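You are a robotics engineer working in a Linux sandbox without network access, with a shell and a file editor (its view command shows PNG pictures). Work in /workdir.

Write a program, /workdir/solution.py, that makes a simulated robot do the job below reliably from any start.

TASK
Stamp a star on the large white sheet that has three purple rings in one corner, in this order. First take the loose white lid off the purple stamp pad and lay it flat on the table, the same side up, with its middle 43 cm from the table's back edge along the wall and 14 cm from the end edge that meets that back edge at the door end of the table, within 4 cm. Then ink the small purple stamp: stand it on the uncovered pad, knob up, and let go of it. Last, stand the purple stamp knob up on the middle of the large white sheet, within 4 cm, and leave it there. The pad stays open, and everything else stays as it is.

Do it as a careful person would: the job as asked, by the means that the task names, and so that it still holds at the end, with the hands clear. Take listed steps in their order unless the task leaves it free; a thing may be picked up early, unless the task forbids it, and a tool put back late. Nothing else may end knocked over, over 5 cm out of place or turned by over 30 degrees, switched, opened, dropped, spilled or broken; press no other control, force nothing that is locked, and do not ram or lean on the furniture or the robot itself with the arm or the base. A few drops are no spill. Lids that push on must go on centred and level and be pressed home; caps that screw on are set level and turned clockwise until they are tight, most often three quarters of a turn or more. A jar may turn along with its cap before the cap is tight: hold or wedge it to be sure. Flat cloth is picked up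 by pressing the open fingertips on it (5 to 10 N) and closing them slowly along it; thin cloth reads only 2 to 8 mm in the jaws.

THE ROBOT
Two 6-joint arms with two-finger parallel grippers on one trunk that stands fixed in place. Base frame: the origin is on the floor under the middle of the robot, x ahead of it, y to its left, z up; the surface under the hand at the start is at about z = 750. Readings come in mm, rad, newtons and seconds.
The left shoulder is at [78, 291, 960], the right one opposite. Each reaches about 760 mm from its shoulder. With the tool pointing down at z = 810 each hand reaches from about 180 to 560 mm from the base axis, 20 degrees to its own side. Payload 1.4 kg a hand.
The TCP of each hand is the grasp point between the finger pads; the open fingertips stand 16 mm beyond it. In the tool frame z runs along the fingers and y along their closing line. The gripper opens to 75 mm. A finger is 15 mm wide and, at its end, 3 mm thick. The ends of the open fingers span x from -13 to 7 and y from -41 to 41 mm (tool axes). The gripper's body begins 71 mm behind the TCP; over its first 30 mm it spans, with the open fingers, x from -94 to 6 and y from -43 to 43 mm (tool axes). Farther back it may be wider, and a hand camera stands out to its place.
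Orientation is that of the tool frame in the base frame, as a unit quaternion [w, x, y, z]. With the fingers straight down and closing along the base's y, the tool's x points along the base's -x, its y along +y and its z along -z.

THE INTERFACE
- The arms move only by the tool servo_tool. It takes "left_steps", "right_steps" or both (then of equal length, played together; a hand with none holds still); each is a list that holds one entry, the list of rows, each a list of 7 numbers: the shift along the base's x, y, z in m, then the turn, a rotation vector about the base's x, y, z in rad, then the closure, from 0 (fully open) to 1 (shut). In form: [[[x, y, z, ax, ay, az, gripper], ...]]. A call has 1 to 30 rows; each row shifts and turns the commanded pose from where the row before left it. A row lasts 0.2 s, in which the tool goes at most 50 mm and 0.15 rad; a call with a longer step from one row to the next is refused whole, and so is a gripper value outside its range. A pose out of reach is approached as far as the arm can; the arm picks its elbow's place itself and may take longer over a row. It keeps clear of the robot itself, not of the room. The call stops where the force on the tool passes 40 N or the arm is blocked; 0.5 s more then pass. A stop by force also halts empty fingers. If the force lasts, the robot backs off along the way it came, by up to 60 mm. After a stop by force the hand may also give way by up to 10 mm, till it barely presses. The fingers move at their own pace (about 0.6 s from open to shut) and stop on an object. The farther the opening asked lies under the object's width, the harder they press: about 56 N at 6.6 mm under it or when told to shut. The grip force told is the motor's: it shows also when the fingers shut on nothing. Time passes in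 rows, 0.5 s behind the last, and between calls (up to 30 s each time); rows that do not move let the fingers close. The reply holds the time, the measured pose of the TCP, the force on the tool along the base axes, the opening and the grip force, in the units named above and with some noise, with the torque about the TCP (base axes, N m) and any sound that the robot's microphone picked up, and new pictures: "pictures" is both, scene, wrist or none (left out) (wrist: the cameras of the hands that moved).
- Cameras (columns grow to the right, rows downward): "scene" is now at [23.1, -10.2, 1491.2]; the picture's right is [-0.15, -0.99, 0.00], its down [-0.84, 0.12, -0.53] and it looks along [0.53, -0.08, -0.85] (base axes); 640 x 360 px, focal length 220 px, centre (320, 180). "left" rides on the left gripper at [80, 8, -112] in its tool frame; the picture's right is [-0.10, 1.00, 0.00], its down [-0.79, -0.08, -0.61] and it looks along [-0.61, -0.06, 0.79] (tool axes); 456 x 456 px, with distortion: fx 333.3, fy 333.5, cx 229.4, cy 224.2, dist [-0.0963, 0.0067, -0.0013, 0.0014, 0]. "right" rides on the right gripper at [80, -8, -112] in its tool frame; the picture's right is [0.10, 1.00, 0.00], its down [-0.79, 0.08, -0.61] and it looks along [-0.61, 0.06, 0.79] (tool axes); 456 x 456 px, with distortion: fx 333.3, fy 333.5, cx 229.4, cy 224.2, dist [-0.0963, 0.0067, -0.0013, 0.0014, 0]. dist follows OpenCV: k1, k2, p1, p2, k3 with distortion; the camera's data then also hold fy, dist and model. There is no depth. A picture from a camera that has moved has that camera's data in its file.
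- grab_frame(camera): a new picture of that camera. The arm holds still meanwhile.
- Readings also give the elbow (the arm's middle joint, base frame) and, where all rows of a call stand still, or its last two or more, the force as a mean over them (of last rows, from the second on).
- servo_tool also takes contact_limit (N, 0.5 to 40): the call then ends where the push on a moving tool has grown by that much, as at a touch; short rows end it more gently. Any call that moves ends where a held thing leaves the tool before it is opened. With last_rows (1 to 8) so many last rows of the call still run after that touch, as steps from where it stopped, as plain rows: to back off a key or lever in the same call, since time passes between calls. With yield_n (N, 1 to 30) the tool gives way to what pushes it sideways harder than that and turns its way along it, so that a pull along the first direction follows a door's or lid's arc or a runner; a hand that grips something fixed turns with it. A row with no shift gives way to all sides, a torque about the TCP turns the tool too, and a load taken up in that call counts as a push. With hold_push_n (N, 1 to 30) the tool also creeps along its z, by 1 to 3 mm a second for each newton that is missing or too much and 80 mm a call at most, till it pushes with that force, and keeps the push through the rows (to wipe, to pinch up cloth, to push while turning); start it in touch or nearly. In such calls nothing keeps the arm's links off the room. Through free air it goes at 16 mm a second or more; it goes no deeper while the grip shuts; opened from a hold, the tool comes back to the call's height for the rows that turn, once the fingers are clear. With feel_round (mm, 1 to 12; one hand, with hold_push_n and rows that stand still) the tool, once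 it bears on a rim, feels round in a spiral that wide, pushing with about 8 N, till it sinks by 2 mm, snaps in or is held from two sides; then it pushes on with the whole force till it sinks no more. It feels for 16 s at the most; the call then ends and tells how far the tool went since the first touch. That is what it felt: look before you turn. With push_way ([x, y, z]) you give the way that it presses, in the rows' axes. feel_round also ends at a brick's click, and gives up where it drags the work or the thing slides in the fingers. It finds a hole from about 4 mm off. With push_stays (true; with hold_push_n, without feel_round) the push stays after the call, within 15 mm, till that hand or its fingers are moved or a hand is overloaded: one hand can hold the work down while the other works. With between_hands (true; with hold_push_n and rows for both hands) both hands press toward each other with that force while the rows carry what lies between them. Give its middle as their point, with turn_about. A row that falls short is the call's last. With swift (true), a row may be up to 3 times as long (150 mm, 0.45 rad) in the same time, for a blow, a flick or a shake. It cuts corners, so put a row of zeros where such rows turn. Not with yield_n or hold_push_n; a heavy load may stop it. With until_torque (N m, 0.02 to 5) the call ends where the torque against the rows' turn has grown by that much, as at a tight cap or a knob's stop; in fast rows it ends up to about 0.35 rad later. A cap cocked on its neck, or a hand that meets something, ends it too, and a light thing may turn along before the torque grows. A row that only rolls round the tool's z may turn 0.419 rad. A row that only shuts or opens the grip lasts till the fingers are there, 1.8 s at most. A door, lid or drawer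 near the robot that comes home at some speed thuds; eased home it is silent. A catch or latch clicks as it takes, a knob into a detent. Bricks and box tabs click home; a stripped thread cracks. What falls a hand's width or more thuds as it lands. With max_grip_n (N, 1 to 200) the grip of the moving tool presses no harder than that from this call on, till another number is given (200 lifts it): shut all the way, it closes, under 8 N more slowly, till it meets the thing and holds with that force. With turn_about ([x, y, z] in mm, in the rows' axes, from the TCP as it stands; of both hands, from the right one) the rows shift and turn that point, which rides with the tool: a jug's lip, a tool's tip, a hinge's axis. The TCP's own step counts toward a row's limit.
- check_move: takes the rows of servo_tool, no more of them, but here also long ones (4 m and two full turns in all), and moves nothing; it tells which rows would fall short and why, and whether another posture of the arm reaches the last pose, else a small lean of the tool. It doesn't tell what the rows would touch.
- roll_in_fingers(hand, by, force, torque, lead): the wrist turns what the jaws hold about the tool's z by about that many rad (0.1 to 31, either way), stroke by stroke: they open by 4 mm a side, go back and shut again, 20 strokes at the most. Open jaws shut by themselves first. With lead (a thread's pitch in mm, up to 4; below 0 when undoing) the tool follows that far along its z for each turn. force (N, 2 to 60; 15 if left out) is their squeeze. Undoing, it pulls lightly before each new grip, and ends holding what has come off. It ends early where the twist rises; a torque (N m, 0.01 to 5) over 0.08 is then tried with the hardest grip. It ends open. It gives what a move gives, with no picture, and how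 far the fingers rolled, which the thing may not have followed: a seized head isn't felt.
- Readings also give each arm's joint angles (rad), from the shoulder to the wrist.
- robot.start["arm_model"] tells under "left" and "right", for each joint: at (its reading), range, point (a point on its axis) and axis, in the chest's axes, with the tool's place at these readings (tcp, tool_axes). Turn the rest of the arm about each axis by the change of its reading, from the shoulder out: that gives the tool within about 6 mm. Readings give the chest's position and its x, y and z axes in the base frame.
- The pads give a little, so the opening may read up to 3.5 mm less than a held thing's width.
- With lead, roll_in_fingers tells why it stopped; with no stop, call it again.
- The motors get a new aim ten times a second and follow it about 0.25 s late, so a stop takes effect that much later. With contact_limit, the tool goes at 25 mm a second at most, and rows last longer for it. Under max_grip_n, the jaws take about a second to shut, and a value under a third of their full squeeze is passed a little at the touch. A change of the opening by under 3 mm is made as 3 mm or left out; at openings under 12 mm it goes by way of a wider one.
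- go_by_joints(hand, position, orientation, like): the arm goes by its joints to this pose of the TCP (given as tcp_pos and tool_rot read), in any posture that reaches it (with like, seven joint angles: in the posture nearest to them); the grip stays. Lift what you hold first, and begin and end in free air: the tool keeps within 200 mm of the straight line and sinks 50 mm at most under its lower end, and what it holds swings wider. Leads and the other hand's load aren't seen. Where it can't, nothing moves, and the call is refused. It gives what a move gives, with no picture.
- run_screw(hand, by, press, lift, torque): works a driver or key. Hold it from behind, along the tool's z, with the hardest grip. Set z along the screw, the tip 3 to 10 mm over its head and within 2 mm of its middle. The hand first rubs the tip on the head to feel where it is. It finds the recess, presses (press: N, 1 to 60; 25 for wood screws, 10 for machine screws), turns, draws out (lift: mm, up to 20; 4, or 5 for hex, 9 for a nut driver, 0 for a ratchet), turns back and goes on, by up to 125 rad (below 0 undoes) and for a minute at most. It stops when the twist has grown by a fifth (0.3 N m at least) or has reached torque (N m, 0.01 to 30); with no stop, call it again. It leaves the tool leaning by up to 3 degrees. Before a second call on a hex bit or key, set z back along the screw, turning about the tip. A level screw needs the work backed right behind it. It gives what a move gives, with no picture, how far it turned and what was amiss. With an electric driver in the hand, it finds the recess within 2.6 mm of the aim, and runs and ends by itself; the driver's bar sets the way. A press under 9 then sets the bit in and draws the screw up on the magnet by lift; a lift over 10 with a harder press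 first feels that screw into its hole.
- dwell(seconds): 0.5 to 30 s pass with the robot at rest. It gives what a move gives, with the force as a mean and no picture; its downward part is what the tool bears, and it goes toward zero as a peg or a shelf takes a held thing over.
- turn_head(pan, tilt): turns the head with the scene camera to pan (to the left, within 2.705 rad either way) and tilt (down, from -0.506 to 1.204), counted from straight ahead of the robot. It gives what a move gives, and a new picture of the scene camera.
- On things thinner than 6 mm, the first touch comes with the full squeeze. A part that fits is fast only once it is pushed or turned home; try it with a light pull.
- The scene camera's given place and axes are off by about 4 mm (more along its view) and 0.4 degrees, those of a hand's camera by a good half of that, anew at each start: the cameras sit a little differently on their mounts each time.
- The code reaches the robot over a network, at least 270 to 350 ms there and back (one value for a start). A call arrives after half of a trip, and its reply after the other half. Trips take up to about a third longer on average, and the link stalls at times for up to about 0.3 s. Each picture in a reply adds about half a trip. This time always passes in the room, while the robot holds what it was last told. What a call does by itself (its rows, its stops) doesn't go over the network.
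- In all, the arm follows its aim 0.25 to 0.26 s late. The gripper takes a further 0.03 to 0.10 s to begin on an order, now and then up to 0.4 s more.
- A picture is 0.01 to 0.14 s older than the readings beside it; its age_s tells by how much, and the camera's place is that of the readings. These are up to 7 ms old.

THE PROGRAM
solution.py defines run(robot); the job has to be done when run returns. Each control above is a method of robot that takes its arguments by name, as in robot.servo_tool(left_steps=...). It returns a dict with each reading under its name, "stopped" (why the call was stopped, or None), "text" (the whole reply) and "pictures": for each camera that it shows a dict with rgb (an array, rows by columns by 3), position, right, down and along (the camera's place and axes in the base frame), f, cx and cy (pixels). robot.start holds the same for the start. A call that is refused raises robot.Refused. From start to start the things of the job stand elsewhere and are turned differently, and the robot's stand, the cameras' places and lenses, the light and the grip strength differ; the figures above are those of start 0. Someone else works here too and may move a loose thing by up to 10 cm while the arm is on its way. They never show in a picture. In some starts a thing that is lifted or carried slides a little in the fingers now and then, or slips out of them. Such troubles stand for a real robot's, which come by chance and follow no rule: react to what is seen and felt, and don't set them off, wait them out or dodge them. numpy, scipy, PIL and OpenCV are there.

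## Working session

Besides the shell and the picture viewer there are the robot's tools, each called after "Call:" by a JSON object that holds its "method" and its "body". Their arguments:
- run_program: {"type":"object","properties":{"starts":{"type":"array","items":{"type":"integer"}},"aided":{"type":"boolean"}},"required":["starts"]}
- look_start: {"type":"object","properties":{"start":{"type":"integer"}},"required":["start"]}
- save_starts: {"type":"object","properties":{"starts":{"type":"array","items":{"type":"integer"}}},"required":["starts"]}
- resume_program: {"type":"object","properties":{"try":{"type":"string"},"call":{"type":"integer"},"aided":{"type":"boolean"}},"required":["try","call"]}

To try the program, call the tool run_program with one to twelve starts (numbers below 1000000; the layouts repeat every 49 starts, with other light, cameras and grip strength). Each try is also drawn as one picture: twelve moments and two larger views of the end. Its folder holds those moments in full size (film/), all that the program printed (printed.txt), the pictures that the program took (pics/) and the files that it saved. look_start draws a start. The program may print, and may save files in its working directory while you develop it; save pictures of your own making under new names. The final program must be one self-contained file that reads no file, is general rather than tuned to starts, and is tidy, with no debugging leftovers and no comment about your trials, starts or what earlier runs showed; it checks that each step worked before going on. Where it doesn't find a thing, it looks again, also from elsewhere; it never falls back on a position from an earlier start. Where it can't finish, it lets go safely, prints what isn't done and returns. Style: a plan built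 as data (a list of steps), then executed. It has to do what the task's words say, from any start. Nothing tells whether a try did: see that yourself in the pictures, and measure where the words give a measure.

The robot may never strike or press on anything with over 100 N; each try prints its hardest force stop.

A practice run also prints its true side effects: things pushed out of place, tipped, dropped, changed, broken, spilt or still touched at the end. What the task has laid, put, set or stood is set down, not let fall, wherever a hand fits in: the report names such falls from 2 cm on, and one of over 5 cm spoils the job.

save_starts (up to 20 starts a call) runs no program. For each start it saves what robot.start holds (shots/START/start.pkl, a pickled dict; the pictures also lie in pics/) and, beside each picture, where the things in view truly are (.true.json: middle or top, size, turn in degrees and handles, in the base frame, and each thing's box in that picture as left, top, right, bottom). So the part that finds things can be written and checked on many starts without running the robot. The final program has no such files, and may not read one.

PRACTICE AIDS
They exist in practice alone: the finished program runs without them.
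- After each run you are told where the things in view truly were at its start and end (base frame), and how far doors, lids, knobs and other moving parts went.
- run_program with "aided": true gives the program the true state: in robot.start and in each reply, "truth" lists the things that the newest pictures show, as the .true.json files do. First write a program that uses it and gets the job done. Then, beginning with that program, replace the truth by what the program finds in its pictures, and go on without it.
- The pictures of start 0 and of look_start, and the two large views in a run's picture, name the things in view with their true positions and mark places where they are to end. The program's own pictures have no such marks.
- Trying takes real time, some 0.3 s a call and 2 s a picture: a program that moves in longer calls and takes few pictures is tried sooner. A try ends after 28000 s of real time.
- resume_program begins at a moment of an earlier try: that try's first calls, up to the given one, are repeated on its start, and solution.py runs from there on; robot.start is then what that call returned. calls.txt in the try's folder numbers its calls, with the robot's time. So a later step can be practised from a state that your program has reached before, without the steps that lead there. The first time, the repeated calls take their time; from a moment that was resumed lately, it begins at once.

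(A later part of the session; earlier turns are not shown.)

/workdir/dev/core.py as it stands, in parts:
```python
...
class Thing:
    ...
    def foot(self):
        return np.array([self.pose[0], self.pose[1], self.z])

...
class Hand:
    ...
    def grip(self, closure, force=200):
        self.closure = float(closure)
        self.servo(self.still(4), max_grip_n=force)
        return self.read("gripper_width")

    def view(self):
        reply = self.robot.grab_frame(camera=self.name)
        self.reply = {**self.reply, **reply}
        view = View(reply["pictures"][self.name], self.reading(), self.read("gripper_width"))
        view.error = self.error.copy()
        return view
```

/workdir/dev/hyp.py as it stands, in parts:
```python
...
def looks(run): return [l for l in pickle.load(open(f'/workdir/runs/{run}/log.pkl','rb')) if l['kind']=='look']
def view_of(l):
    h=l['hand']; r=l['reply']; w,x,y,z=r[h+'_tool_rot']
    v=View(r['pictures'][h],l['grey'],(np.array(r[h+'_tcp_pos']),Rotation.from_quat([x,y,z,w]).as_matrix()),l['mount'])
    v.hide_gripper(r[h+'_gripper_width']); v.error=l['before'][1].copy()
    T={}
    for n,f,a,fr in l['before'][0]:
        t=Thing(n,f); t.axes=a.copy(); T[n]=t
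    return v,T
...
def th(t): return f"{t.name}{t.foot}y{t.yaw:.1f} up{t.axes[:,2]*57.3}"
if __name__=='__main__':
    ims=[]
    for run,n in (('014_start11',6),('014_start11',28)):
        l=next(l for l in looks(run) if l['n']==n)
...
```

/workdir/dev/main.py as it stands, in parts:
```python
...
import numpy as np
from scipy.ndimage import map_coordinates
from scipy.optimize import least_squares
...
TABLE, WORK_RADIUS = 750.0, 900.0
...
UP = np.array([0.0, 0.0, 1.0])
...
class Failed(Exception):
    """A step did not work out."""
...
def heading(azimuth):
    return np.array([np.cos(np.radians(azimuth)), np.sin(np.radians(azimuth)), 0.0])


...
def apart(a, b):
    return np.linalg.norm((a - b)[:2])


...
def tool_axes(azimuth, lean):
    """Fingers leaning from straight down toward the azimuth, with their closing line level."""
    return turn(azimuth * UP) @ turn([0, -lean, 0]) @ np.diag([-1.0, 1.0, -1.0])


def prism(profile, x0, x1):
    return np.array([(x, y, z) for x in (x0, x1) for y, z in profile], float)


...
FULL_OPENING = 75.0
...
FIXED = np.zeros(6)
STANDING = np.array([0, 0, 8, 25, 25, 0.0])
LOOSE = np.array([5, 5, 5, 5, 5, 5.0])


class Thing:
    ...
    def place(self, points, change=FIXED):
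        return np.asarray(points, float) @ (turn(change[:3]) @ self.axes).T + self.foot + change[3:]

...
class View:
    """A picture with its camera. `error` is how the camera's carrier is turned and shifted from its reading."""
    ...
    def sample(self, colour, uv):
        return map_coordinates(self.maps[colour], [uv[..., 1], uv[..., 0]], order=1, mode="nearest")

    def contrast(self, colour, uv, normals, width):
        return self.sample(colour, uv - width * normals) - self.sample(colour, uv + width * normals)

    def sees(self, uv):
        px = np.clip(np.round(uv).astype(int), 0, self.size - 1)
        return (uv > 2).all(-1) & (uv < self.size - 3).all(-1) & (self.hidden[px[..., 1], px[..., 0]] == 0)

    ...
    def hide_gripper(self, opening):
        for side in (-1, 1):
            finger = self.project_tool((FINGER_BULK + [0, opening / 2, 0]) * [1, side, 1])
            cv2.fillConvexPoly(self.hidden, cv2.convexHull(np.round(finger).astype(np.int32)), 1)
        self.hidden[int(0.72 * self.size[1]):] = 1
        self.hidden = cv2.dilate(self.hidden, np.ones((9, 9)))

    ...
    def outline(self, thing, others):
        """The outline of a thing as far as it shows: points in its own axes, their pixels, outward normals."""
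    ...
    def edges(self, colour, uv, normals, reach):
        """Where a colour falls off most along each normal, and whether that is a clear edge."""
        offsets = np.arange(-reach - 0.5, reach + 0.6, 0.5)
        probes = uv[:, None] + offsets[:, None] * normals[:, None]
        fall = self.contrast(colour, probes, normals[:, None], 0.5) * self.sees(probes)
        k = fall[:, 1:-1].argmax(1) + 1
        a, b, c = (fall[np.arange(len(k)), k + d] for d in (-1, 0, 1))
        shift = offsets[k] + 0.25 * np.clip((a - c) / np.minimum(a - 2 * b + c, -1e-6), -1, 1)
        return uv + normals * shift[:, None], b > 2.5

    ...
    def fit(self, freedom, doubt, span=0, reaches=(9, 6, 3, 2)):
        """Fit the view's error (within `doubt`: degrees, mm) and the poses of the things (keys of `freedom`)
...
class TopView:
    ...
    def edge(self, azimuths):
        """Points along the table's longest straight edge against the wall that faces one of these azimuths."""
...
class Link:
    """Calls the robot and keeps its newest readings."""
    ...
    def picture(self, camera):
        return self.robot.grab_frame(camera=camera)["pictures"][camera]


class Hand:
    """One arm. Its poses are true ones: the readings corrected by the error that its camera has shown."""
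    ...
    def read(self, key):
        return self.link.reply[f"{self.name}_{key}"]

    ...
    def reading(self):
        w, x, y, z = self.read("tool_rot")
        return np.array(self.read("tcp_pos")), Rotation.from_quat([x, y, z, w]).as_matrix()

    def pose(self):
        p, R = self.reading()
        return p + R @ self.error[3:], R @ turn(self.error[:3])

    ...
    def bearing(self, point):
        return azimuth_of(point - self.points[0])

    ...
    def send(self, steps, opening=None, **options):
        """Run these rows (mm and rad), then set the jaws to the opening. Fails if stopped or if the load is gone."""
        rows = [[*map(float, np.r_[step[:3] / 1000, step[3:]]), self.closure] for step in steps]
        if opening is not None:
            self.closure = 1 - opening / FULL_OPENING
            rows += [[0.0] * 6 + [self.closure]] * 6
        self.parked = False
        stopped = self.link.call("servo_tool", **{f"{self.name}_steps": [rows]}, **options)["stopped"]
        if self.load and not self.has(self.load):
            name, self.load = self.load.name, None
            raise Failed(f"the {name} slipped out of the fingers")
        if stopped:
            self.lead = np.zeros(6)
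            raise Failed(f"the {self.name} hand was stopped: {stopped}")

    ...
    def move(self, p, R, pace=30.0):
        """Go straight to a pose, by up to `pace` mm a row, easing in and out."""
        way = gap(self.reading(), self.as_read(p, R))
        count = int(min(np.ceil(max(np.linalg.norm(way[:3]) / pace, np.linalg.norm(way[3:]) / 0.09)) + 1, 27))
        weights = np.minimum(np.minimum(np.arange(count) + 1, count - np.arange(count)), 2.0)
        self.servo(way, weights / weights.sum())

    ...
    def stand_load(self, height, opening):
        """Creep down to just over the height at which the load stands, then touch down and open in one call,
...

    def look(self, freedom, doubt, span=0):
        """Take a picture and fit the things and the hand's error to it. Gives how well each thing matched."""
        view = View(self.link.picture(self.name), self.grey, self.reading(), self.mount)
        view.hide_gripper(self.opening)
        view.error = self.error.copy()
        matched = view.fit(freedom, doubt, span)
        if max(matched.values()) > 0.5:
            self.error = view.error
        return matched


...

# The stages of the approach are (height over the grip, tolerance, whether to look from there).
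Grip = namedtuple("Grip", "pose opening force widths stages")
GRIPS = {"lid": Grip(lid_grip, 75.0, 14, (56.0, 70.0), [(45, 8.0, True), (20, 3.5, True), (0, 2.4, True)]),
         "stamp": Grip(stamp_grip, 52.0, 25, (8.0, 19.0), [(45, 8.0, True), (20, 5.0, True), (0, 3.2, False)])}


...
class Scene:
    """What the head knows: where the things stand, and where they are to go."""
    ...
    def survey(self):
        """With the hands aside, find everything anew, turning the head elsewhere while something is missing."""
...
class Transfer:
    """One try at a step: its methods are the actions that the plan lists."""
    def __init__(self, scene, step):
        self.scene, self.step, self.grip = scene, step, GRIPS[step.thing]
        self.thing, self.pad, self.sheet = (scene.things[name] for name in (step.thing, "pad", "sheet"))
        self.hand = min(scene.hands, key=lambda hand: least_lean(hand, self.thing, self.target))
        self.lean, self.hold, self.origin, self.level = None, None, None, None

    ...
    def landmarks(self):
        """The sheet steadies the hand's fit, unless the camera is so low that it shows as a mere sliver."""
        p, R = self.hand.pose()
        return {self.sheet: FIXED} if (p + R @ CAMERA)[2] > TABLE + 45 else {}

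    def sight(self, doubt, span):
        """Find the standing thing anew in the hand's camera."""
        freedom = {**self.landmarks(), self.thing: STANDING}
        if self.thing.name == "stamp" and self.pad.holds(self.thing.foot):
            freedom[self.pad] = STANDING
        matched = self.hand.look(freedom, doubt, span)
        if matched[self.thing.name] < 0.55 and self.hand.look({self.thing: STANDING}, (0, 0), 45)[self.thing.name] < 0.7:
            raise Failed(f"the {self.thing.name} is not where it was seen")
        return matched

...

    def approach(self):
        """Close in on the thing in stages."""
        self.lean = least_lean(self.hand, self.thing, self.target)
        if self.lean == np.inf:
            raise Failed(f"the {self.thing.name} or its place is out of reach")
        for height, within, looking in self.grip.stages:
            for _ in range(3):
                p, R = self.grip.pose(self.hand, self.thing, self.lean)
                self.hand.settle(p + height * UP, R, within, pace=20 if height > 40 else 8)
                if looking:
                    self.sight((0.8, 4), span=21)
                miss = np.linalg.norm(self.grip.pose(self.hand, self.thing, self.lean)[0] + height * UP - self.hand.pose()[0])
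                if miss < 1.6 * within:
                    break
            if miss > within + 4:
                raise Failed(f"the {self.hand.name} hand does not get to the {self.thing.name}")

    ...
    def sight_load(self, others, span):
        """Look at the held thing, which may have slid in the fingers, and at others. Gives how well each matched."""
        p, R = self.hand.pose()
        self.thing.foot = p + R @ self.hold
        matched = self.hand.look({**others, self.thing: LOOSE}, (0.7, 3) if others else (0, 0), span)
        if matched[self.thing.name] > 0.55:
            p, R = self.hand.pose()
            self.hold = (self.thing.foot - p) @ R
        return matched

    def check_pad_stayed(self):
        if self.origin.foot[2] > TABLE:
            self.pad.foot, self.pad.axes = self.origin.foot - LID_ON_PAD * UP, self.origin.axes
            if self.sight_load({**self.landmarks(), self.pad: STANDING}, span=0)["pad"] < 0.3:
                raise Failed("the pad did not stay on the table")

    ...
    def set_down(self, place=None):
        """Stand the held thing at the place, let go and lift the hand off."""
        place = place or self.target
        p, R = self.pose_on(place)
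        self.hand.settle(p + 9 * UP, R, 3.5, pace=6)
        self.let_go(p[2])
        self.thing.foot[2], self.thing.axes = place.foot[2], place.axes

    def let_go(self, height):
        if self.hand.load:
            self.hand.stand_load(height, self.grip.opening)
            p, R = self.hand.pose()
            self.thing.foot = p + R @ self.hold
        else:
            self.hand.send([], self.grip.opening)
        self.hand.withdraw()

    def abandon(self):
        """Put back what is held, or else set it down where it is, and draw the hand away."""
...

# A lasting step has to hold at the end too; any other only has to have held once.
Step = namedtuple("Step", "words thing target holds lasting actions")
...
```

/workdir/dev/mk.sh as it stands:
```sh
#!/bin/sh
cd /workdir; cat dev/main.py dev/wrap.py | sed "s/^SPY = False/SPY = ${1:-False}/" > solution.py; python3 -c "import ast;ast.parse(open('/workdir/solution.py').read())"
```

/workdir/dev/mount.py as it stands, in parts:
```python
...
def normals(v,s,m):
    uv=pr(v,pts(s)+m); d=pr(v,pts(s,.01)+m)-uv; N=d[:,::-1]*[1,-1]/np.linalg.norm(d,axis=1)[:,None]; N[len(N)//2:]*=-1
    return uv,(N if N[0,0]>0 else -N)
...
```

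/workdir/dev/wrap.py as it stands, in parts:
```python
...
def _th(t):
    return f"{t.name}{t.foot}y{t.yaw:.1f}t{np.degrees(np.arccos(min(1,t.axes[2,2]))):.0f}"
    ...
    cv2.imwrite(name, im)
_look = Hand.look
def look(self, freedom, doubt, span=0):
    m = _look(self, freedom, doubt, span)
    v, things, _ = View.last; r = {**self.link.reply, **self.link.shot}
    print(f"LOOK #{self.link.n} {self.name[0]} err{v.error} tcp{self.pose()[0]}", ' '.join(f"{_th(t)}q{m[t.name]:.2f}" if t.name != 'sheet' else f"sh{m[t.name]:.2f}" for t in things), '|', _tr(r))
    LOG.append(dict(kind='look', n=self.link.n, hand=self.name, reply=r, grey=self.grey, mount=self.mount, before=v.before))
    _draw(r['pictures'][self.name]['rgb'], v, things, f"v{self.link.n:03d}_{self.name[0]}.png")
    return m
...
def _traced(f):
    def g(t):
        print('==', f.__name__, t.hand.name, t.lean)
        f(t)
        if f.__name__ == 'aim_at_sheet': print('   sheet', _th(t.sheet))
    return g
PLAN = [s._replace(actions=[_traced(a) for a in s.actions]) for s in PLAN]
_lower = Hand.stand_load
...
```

```bash
cd /workdir/dev; cat > outer.py <<'E'
from hyp import *
import main,glob
cv2.setNumThreads(1)
old=View.edges
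def mk(lam):
  def edges(self, colour, uv, normals, reach):
    offsets = np.arange(-reach - 0.5, reach + 0.6, 0.5)
    probes = uv[:, None] + offsets[:, None] * normals[:, None]
    fall = self.contrast(colour, probes, normals[:, None], 0.5) * self.sees(probes)
    beyond = self.sample(colour, probes[:, 1:-1] + 3 * normals[:, None]) if colour=='white' else np.zeros(fall[:,1:-1].shape)
    peaks = fall[:, 1:-1] == maximum_filter1d(fall[:, 1:-1], 5, axis=1)
    k = (fall[:, 1:-1] * peaks / (beyond + 20) ** lam).argmax(1) + 1
    a, b, c = (fall[np.arange(len(k)), k + d] for d in (-1, 0, 1))
    shift = offsets[k] + 0.25 * np.clip((a - c) / np.minimum(a - 2 * b + c, -1e-6), -1, 1)
    return uv + normals * shift[:, None], b > 2.5
  return edges
from scipy.ndimage import maximum_filter1d
if __name__=='__main__':
  for lam in (0,1,1.5,2):
    View.edges=mk(lam); print('lam',lam)
    for run,n in (('014_start11',6),('014_start11',28),('014_start11',49),('014_start11',81)):
        l=next(l for l in looks(run) if l['n']==n)
        v,T=view_of(l); e0=v.error.copy() if n!=49 and n!=81 else np.array([-2.3,1.9,2.2,-2,4,4.3])
        row=f'#{n}'
        for flip in (0,180):
            for name,z,fr in (('flat',T['lid'].foot[2],STANDING),('loose',757,np.array([6,6,8,25,25,5.]))):
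                lid=Thing('lid',np.r_[T['lid'].foot[:2],z],T['lid'].yaw+flip)
                v.error=e0.copy()
                m=v.fit({T['sheet']:FIXED,lid:fr},(4,10),57)
                row+=f" | {m['sheet']:.2f} {m['lid']:.2f}"+(f" e{v.error[3:]} {th(lid)}" if flip==0 else '')
        print(row.replace('  ',' '))
E
python3 outer.py
```

```text
lam 0
#6 | 0.94 0.98 e[-1.8 3.8 4.5] lid[642.4 119.8 752.3]y-18.3 up[ 0.  0. 57.3] | 0.68 0.98 e[-3.3 12.8 0. ] lid[643.3 130.7 757. ]y-17.8 up[ 0.5 -0.6 57.3] | 0.95 0.78 | 0.68 0.77
#28 | 0.86 0.79 e[-18.9  6.9 30.6] lid[604.5 120.9 750. ]y-29.0 up[ 0.  0. 57.3] | 0.95 0.56 e[-3.1 5.1 5. ] lid[587.3 136. 760.6]y-16.6 up[-4. -7.6 56.6] | 0.93 0.28 | 0.95 0.60
#49 | 0.96 0.42 e[-5.2 7.1 6.1] lid[597. 122.5 750. ]y-28.0 up[ 0.  0. 57.3] | 0.96 0.86 e[-4.7 6.9 5. ] lid[587.5 127.2 758.6]y-28.0 up[-1.2 0.3 57.3] | 0.96 0.41 | 0.96 0.81
#81 | 0.88 0.97 e[-2.6 6.9 4.9] lid[359.7 253.4 750. ]y-38.2 up[ 0.  0. 57.3] | 0.87 0.97 e[-1.9 5.1 -0.1] lid[355.3 253.1 754.8]y-37.6 up[ 0.8 -0.9 57.3] | 0.61 0.84 | 0.91 0.84
lam 1
#6 | 0.94 0.98 e[-1.8 3.8 4.5] lid[642.4 119.9 752.3]y-18.3 up[ 0.  0. 57.3] | 0.69 0.98 e[-3. 11.9 0.1] lid[643.1 130.4 757. ]y-17.6 up[ 0.5 -0.6 57.3] | 0.95 0.74 | 0.66 0.77
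#28 | 0.95 0.53 e[-3.8 5.6 7.3] lid[582.8 127.9 750. ]y-28.7 up[ 0.  0. 57.3] | 0.95 0.55 e[-3.  5.1 5. ] lid[587.7 136. 760.4]y-16.7 up[-4. -7.4 56.7] | 0.95 0.35 | 0.95 0.60
#49 | 0.96 0.42 e[-5.2 7.1 6.1] lid[597. 122.5 750. ]y-28.0 up[ 0.  0. 57.3] | 0.96 0.87 e[-4.7 6.9 5. ] lid[587.1 127.4 758.9]y-28.0 up[-1.1 0.2 57.3] | 0.96 0.42 | 0.96 0.81
#81 | 0.88 0.97 e[-2.5 7.1 4.8] lid[359.6 253.5 750. ]y-38.2 up[ 0.  0. 57.3] | 0.87 0.97 e[-1.8 5.1 -0.1] lid[355.3 253.2 754.8]y-37.6 up[ 0.8 -0.9 57.3] | 0.61 0.84 | 0.91 0.85
lam 1.5
#6 | 0.94 0.98 e[-1.8 3.9 4.5] lid[642.4 119.9 752.3]y-18.3 up[ 0.  0. 57.3] | 0.68 0.98 e[-2.9 11.8 0.1] lid[643. 130.3 757. ]y-17.6 up[ 0.5 -0.6 57.3] | 0.95 0.74 | 0.66 0.77
#28 | 0.95 0.53 e[-3.8 5.6 7.3] lid[582.8 127.9 750. ]y-28.7 up[ 0.  0. 57.3] | 0.95 0.54 e[-2.9 4.9 4.8] lid[586.4 136.4 761.3]y-16.8 up[-3.8 -7.6 56.7] | 0.95 0.26 | 0.95 0.62
#49 | 0.96 0.59 e[-4.4 6.3 6.5] lid[583.8 129.1 750. ]y-28.2 up[ 0.  0. 57.3] | 0.96 0.97 e[-4.7 6.9 5. ] lid[580.5 130.9 758.9]y-28.4 up[-6.2 3.4 56.9] | 0.96 0.39 | 0.96 0.75
#81 | 0.91 0.97 e[-2.7 6.9 4.9] lid[359.8 253.3 750. ]y-38.2 up[ 0.  0. 57.3] | 0.87 0.97 e[-1.8 5.1 -0.1] lid[355.3 253.2 754.7]y-37.6 up[ 0.8 -0.9 57.3] | 0.61 0.84 | 0.91 0.85
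lam 2
#6 | 0.94 0.98 e[-1.8 3.9 4.5] lid[642.4 119.9 752.3]y-18.3 up[ 0.  0. 57.3] | 0.68 0.98 e[-2.9 11.8 0.1] lid[643. 130.3 757. ]y-17.6 up[ 0.5 -0.6 57.3] | 0.95 0.74 | 0.66 0.76
#28 | 0.95 0.53 e[-3.8 5.6 7.3] lid[582.8 127.9 750. ]y-28.7 up[ 0.  0. 57.3] | 0.95 0.97 e[-2.8 4.7 4.6] lid[580.1 129.5 758.1]y-27.6 up[-6.8 2.7 56.8] | 0.95 0.26 | 0.95 0.64
#49 | 0.96 0.59 e[-4.4 6.3 6.5] lid[583.8 129.1 750. ]y-28.2 up[ 0.  0. 57.3] | 0.96 0.97 e[-4.7 6.9 5. ] lid[580.5 130.9 758.9]y-28.4 up[-6.2 3.4 56.9] | 0.96 0.39 | 0.96 0.75
#81 | 0.91 0.97 e[-2.7 6.9 4.9] lid[359.8 253.3 750. ]y-38.2 up[ 0.  0. 57.3] | 0.87 0.97 e[-1.8 5.1 -0.1] lid[355.3 253.2 754.7]y-37.6 up[ 0.8 -0.9 57.3] | 0.61 0.83 | 0.91 0.83
```

```bash
cd /workdir/dev; cat > outer2.py <<'E'
from outer import *
def job(run):
    out=[]
    for l in looks(run):
        b=l['before']; fr={n:f for n,_,_,f in b[0]}
        if not ({'lid','sheet'}&set(fr)) or (run=='014_start11' and 27<l['n']<78): continue
        res=[]
        for e in (old,mk(2)):
            View.edges=e
            v,T=view_of(l)
            m=v.fit({T[n]:fr[n] for n in T},b[2],b[3])
            p,R=v.carrier; tcp=p+R@v.error[3:]
            res.append((m,v.error.copy(),{n:t.foot-tcp for n,t in T.items() if n!='sheet'}))
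        (m0,e0,r0),(m1,e1,r1)=res
        out.append((f"{run} #{l['n']}",max([np.abs(r0[k]-r1[k]).max() for k in r0]+[0]),np.abs(e0-e1)[3:].max(),{k:(round(float(m0[k]),2),round(float(m1[k]),2)) for k in m0}))
    return out
if __name__=='__main__':
    from multiprocessing import Pool
    runs=[d.split('/')[-1] for d in sorted(glob.glob('/workdir/runs/01[34]*'))]
    A=sum(Pool(2).map(job,runs),[])
    print(len(A))
    for a in A:
        if a[1]>0.7 or a[2]>1.5 or any(abs(x-y)>0.08 for x,y in a[3].values()): print(a[0],round(a[1],1),round(a[2],1),a[3])
E
OMP_NUM_THREADS=1 python3 outer2.py
```

```text
195
013_start11 #7 5.8 0.6 {'sheet': (0.93, 0.92), 'lid': (0.78, 0.76)}
013_start2 #7 6.2 0.6 {'sheet': (1.0, 1.0), 'lid': (0.78, 0.75)}
013_start5 #7 5.9 0.6 {'sheet': (1.0, 1.0), 'lid': (0.78, 0.74)}
013_start6 #7 5.7 0.9 {'sheet': (0.96, 0.96), 'lid': (0.77, 0.78)}
014_start11 #7 5.8 1.0 {'sheet': (0.94, 0.93), 'lid': (0.78, 0.76)}
014_start11 #20 2.2 0.2 {'sheet': (1.0, 1.0), 'pad': (0.92, 0.92), 'lid': (0.88, 0.86)}
014_start12 #7 5.8 0.5 {'sheet': (1.0, 1.0), 'lid': (0.77, 0.76)}
014_start15 #7 6.3 0.3 {'sheet': (1.0, 1.0), 'lid': (0.78, 0.76)}
014_start2 #7 6.1 0.7 {'sheet': (1.0, 1.0), 'lid': (0.8, 0.74)}
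014_start21 #7 6.1 0.4 {'sheet': (1.0, 1.0), 'lid': (0.78, 0.76)}
014_start3 #7 5.9 0.3 {'sheet': (1.0, 1.0), 'lid': (0.79, 0.74)}
```

```bash
cd /workdir; cp dev/main.py dev/main_v3.py; python3 - <<'E'
s=open('dev/main.py').read()
def rep(a,b,n=1):
    global s
    assert s.count(a)==n,(a,s.count(a))
    s=s.replace(a,b)
rep("from scipy.ndimage import map_coordinates","from scipy.ndimage import map_coordinates, maximum_filter1d")
rep('''        """Where a colour falls off most along each normal, and whether that is a clear edge."""''',
'''        """Where a colour falls off most along each normal, and whether that is a clear edge. On a white thing an edge
        counts the more the darker it is beyond, so that the edge of a shaded face isn't taken for the outline."""''')
rep('''        k = fall[:, 1:-1].argmax(1) + 1
''','''        worth = fall[:, 1:-1] * (fall[:, 1:-1] == maximum_filter1d(fall[:, 1:-1], 5, axis=1))
        if colour == "white":
            worth /= (self.sample(colour, probes[:, 1:-1] + 3 * normals[:, None]) + 20) ** 2
        k = worth.argmax(1) + 1
''')
rep('''LOOSE = np.array([5, 5, 5, 5, 5, 5.0])
''','''PROPPED = np.array([6, 6, 8, 25, 25, 5.0])
HELD = np.array([5, 5, 5, 5, 5, 5.0])
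''')
rep("self.thing: LOOSE","self.thing: HELD")
rep('''    def look(self, freedom, doubt, span=0):
        """Take a picture and fit the things and the hand's error to it. Gives how well each thing matched."""
        view = View(self.link.picture(self.name), self.grey, self.reading(), self.mount)
        view.hide_gripper(self.opening)
        view.error = self.error.copy()
        matched = view.fit(freedom, doubt, span)
        if max(matched.values()) > 0.5:
            self.error = view.error
        return matched
''','''    def view(self):
        view = View(self.link.picture(self.name), self.grey, self.reading(), self.mount)
        view.hide_gripper(self.opening)
        view.error = self.error
        return view

    def look(self, freedom, doubt, span=0):
        """Take a picture and fit the things and the hand's error to it. Gives how well each thing matched."""
        view = self.view()
        matched = view.fit(freedom, doubt, span)
        if np.linalg.norm(view.error[3:]) > 30:
            self.error = np.zeros(6)
            raise Failed(f"the {self.name} hand's picture does not agree with its readings")
        if max(matched.values()) > 0.5:
            self.error = view.error
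        return matched
''')
rep('''# The stages of the approach are (height over the grip, tolerance, whether to look from there).
Grip = namedtuple("Grip", "pose opening force widths stages")
GRIPS = {"lid": Grip(lid_grip, 75.0, 14, (56.0, 70.0), [(45, 8.0, True), (20, 3.5, True), (0, 2.4, True)]),
         "stamp": Grip(stamp_grip, 52.0, 25, (8.0, 19.0), [(45, 8.0, True), (20, 5.0, True), (0, 3.2, False)])}
''','''# A stage of the approach: its height over the grip, its tolerance, the jaws' opening, and whether to look from there.
Stage = namedtuple("Stage", "height within opening looking")
Grip = namedtuple("Grip", "pose force widths stages")
GRIPS = {
    "lid": Grip(lid_grip, 14, (56, 70), [Stage(45, 8, 75, True), Stage(20, 3.5, 75, True), Stage(0, 2.4, 75, True)]),
    "stamp": Grip(stamp_grip, 25, (8, 19), [Stage(45, 8, 52, True), Stage(20, 5, 52, True), Stage(0, 3.2, 38, False)]),
}
''')
a=s.index('    def sight(self, doubt, span):'); b=s.index('    def approach(self):')
s=s[:a]+'''    def sight(self):
        """Find the thing anew in the hand's camera, searching more widely if it is not where it was."""
        freedom = {**self.landmarks(), self.thing: self.freedom}
        if self.thing.name == "stamp" and self.pad.holds(self.thing.foot):
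            freedom[self.pad] = STANDING
        if self.hand.look(freedom, (0.8, 4), 21)[self.thing.name] < 0.55:
            if self.hand.look({self.thing: self.freedom}, (0, 0), 45)[self.thing.name] < 0.7:
                raise Failed(f"the {self.thing.name} is not where it was seen")

    def inspect(self):
        """Look from above and behind the thing. The sheet in that picture tells the hand's error."""
        aim = self.thing.foot + 0.25 * (self.sheet.foot - self.thing.foot) * (self.thing.name == "stamp")
        azimuth, back = self.hand.bearing(aim), min(130, apart(aim, self.hand.points[0]) - 280)
        self.hand.closure = closure_for(self.grip.stages[0].opening)
        self.hand.move(aim + 115 * UP - back * heading(azimuth), tool_axes(azimuth, 26))
        if self.hand.look({self.sheet: FIXED}, (4, 10), 57)["sheet"] < 0.5:
            raise Failed("the sheet is not where it was seen")

    def orient_lid(self):
        """The head cannot tell the lid's long sides apart, nor whether it is propped on the pad; the hand can."""
        view, guesses = self.hand.view(), []
        for freedom, height, bonus in ((STANDING, self.thing.foot[2], 0.1), (PROPPED, TABLE + 7, 0)):
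            for yaw in (self.thing.yaw, self.thing.yaw + 180):
                lid, view.error = Thing("lid", [*self.thing.foot[:2], height], yaw), self.hand.error
                view.fit({lid: freedom}, (0, 0), 45)
                guesses.append((view.fit({self.sheet: FIXED, lid: freedom}, (0.8, 4))["lid"] + bonus, lid, freedom))
        _, lid, self.freedom = max(guesses, key=lambda guess: guess[0])
        self.thing.foot, self.thing.axes = lid.foot, lid.axes

'''+s[b:]
rep("self.lean, self.hold, self.origin, self.level = None, None, None, None","self.freedom, self.lean, self.hold, self.origin, self.level = STANDING, None, None, None, None")
rep('''        for height, within, looking in self.grip.stages:
            for _ in range(3):''','''        for height, within, opening, looking in self.grip.stages:
            self.hand.closure = closure_for(opening)
            for _ in range(3):''')
rep("self.sight((0.8, 4), span=21)","self.sight()")
rep("self.closure = 1 - opening / FULL_OPENING","self.closure = closure_for(opening)")
rep('''def prism(profile''','''def closure_for(opening):
    return 1 - opening / FULL_OPENING


def prism(profile''')
rep("        if self.origin.foot[2] > TABLE:\n","        if self.freedom is STANDING and self.origin.foot[2] > TABLE:\n")
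rep('''        if self.hand.load:
            self.hand.stand_load(height, self.grip.opening)
            p, R = self.hand.pose()
            self.thing.foot = p + R @ self.hold
        else:
            self.hand.send([], self.grip.opening)
''','''        if self.hand.load:
            self.hand.stand_load(height, self.grip.stages[-1].opening)
        else:
            self.hand.send([], self.grip.stages[-1].opening)
''')
rep('''        self.let_go(p[2])
        self.thing.foot[2], self.thing.axes = place.foot[2], place.axes
''','''        self.let_go(p[2])
''')
a=s.index('# A lasting step has to hold')
s=s[:a]+'''# The head checks a step's result (`holds`), and then the hand's camera does (`checks`), which shows that the stamp
# is upright. A lasting step has to hold at the end too; any other only has to have held once.
Step = namedtuple("Step", "words thing target actions holds checks lasting")
FETCH_STAMP = [Transfer.inspect, Transfer.sight, Transfer.approach, Transfer.take]
PLAN = [
    Step("lay the lid on the table", "lid", Scene.lid_place,
         [Transfer.inspect, Transfer.orient_lid, Transfer.sight, Transfer.approach, Transfer.take,
          Transfer.check_pad_stayed, Transfer.carry, Transfer.set_down],
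         holds=Scene.lid_is_laid, checks=[], lasting=True),
    Step("stand the stamp on the pad", "stamp", Scene.ink_place,
         [*FETCH_STAMP, Transfer.carry, Transfer.aim_at_pad, Transfer.set_down],
         holds=Scene.stamp_is_on_pad, checks=[Transfer.inspect, Transfer.sight], lasting=False),
    Step("stand the stamp on the sheet", "stamp", Scene.sheet_place,
         [*FETCH_STAMP, Transfer.carry, Transfer.aim_at_sheet, Transfer.set_down],
         holds=Scene.stamp_is_on_sheet, checks=[Transfer.inspect, Transfer.sight], lasting=True),
]
ROUNDS = 20


def steps_left(scene, done):
    """The plan from the first step that is not done, or whose result has not lasted."""
    for number, step in enumerate(PLAN):
        if step.words not in done or (step.lasting and not step.holds(scene)):
            return PLAN[number:]
    return []


def work_at(step, scene):
    """Check the step if the head sees its result, else carry it out. Tells whether it is known to be done."""
    transfer, holds = Transfer(scene, step), step.holds(scene)
    try:
        for action in step.checks if holds else step.actions:
            action(transfer)
    except Failed:
        transfer.abandon()
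        raise
    return holds


def run(robot):
    link = Link(robot)
    scene = Scene(link, [Hand(link, "left"), Hand(link, "right")])
    left, done = PLAN, set()
    for rounds_left in range(ROUNDS, -1, -1):
        try:
            scene.survey()
            left = steps_left(scene, done)
            if not left or not rounds_left:
                break
            done.discard(left[0].words)
            if work_at(left[0], scene):
                done.add(left[0].words)
        except Failed as failure:
            print(f"Trouble at '{left[0].words}': {failure}")
            scene.gazes.rotate(-1)
    print("Not done: " + "; ".join(step.words for step in left) if left else "Done.")
'''
open('dev/main.py','w').write(s)

w=open('dev/wrap.py').read()
w=w.replace("PLAN = [s._replace(actions=[_traced(a) for a in s.actions]) for s in PLAN]","PLAN = [s._replace(actions=[_traced(a) for a in s.actions], checks=[_traced(a) for a in s.checks]) for s in PLAN]")
w=w.replace("        if f.__name__ == 'aim_at_sheet'","        if f.__name__ == 'orient_lid': print('   lid', _th(t.thing), 'propped' if t.freedom is PROPPED else 'flat')\n        if f.__name__ == 'aim_at_sheet'")
w=w.replace('''    m = _look(self, freedom, doubt, span)
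    v, things, _ = View.last; r = {**self.link.reply, **self.link.shot}
''','''    try:
        return _look(self, freedom, doubt, span)
    finally:
        _logged(self)
def _logged(self):
    v, things, m = View.last; r = {**self.link.reply, **self.link.shot}
''').replace('''.png")
    return m
Hand.look''','''.png")
Hand.look''')
open('dev/wrap.py','w').write(w)
E
sh dev/mk.sh True; python3 -m pyflakes dev/main.py 2>&1 | head
```

```text
python3.13: No module named pyflakes
```

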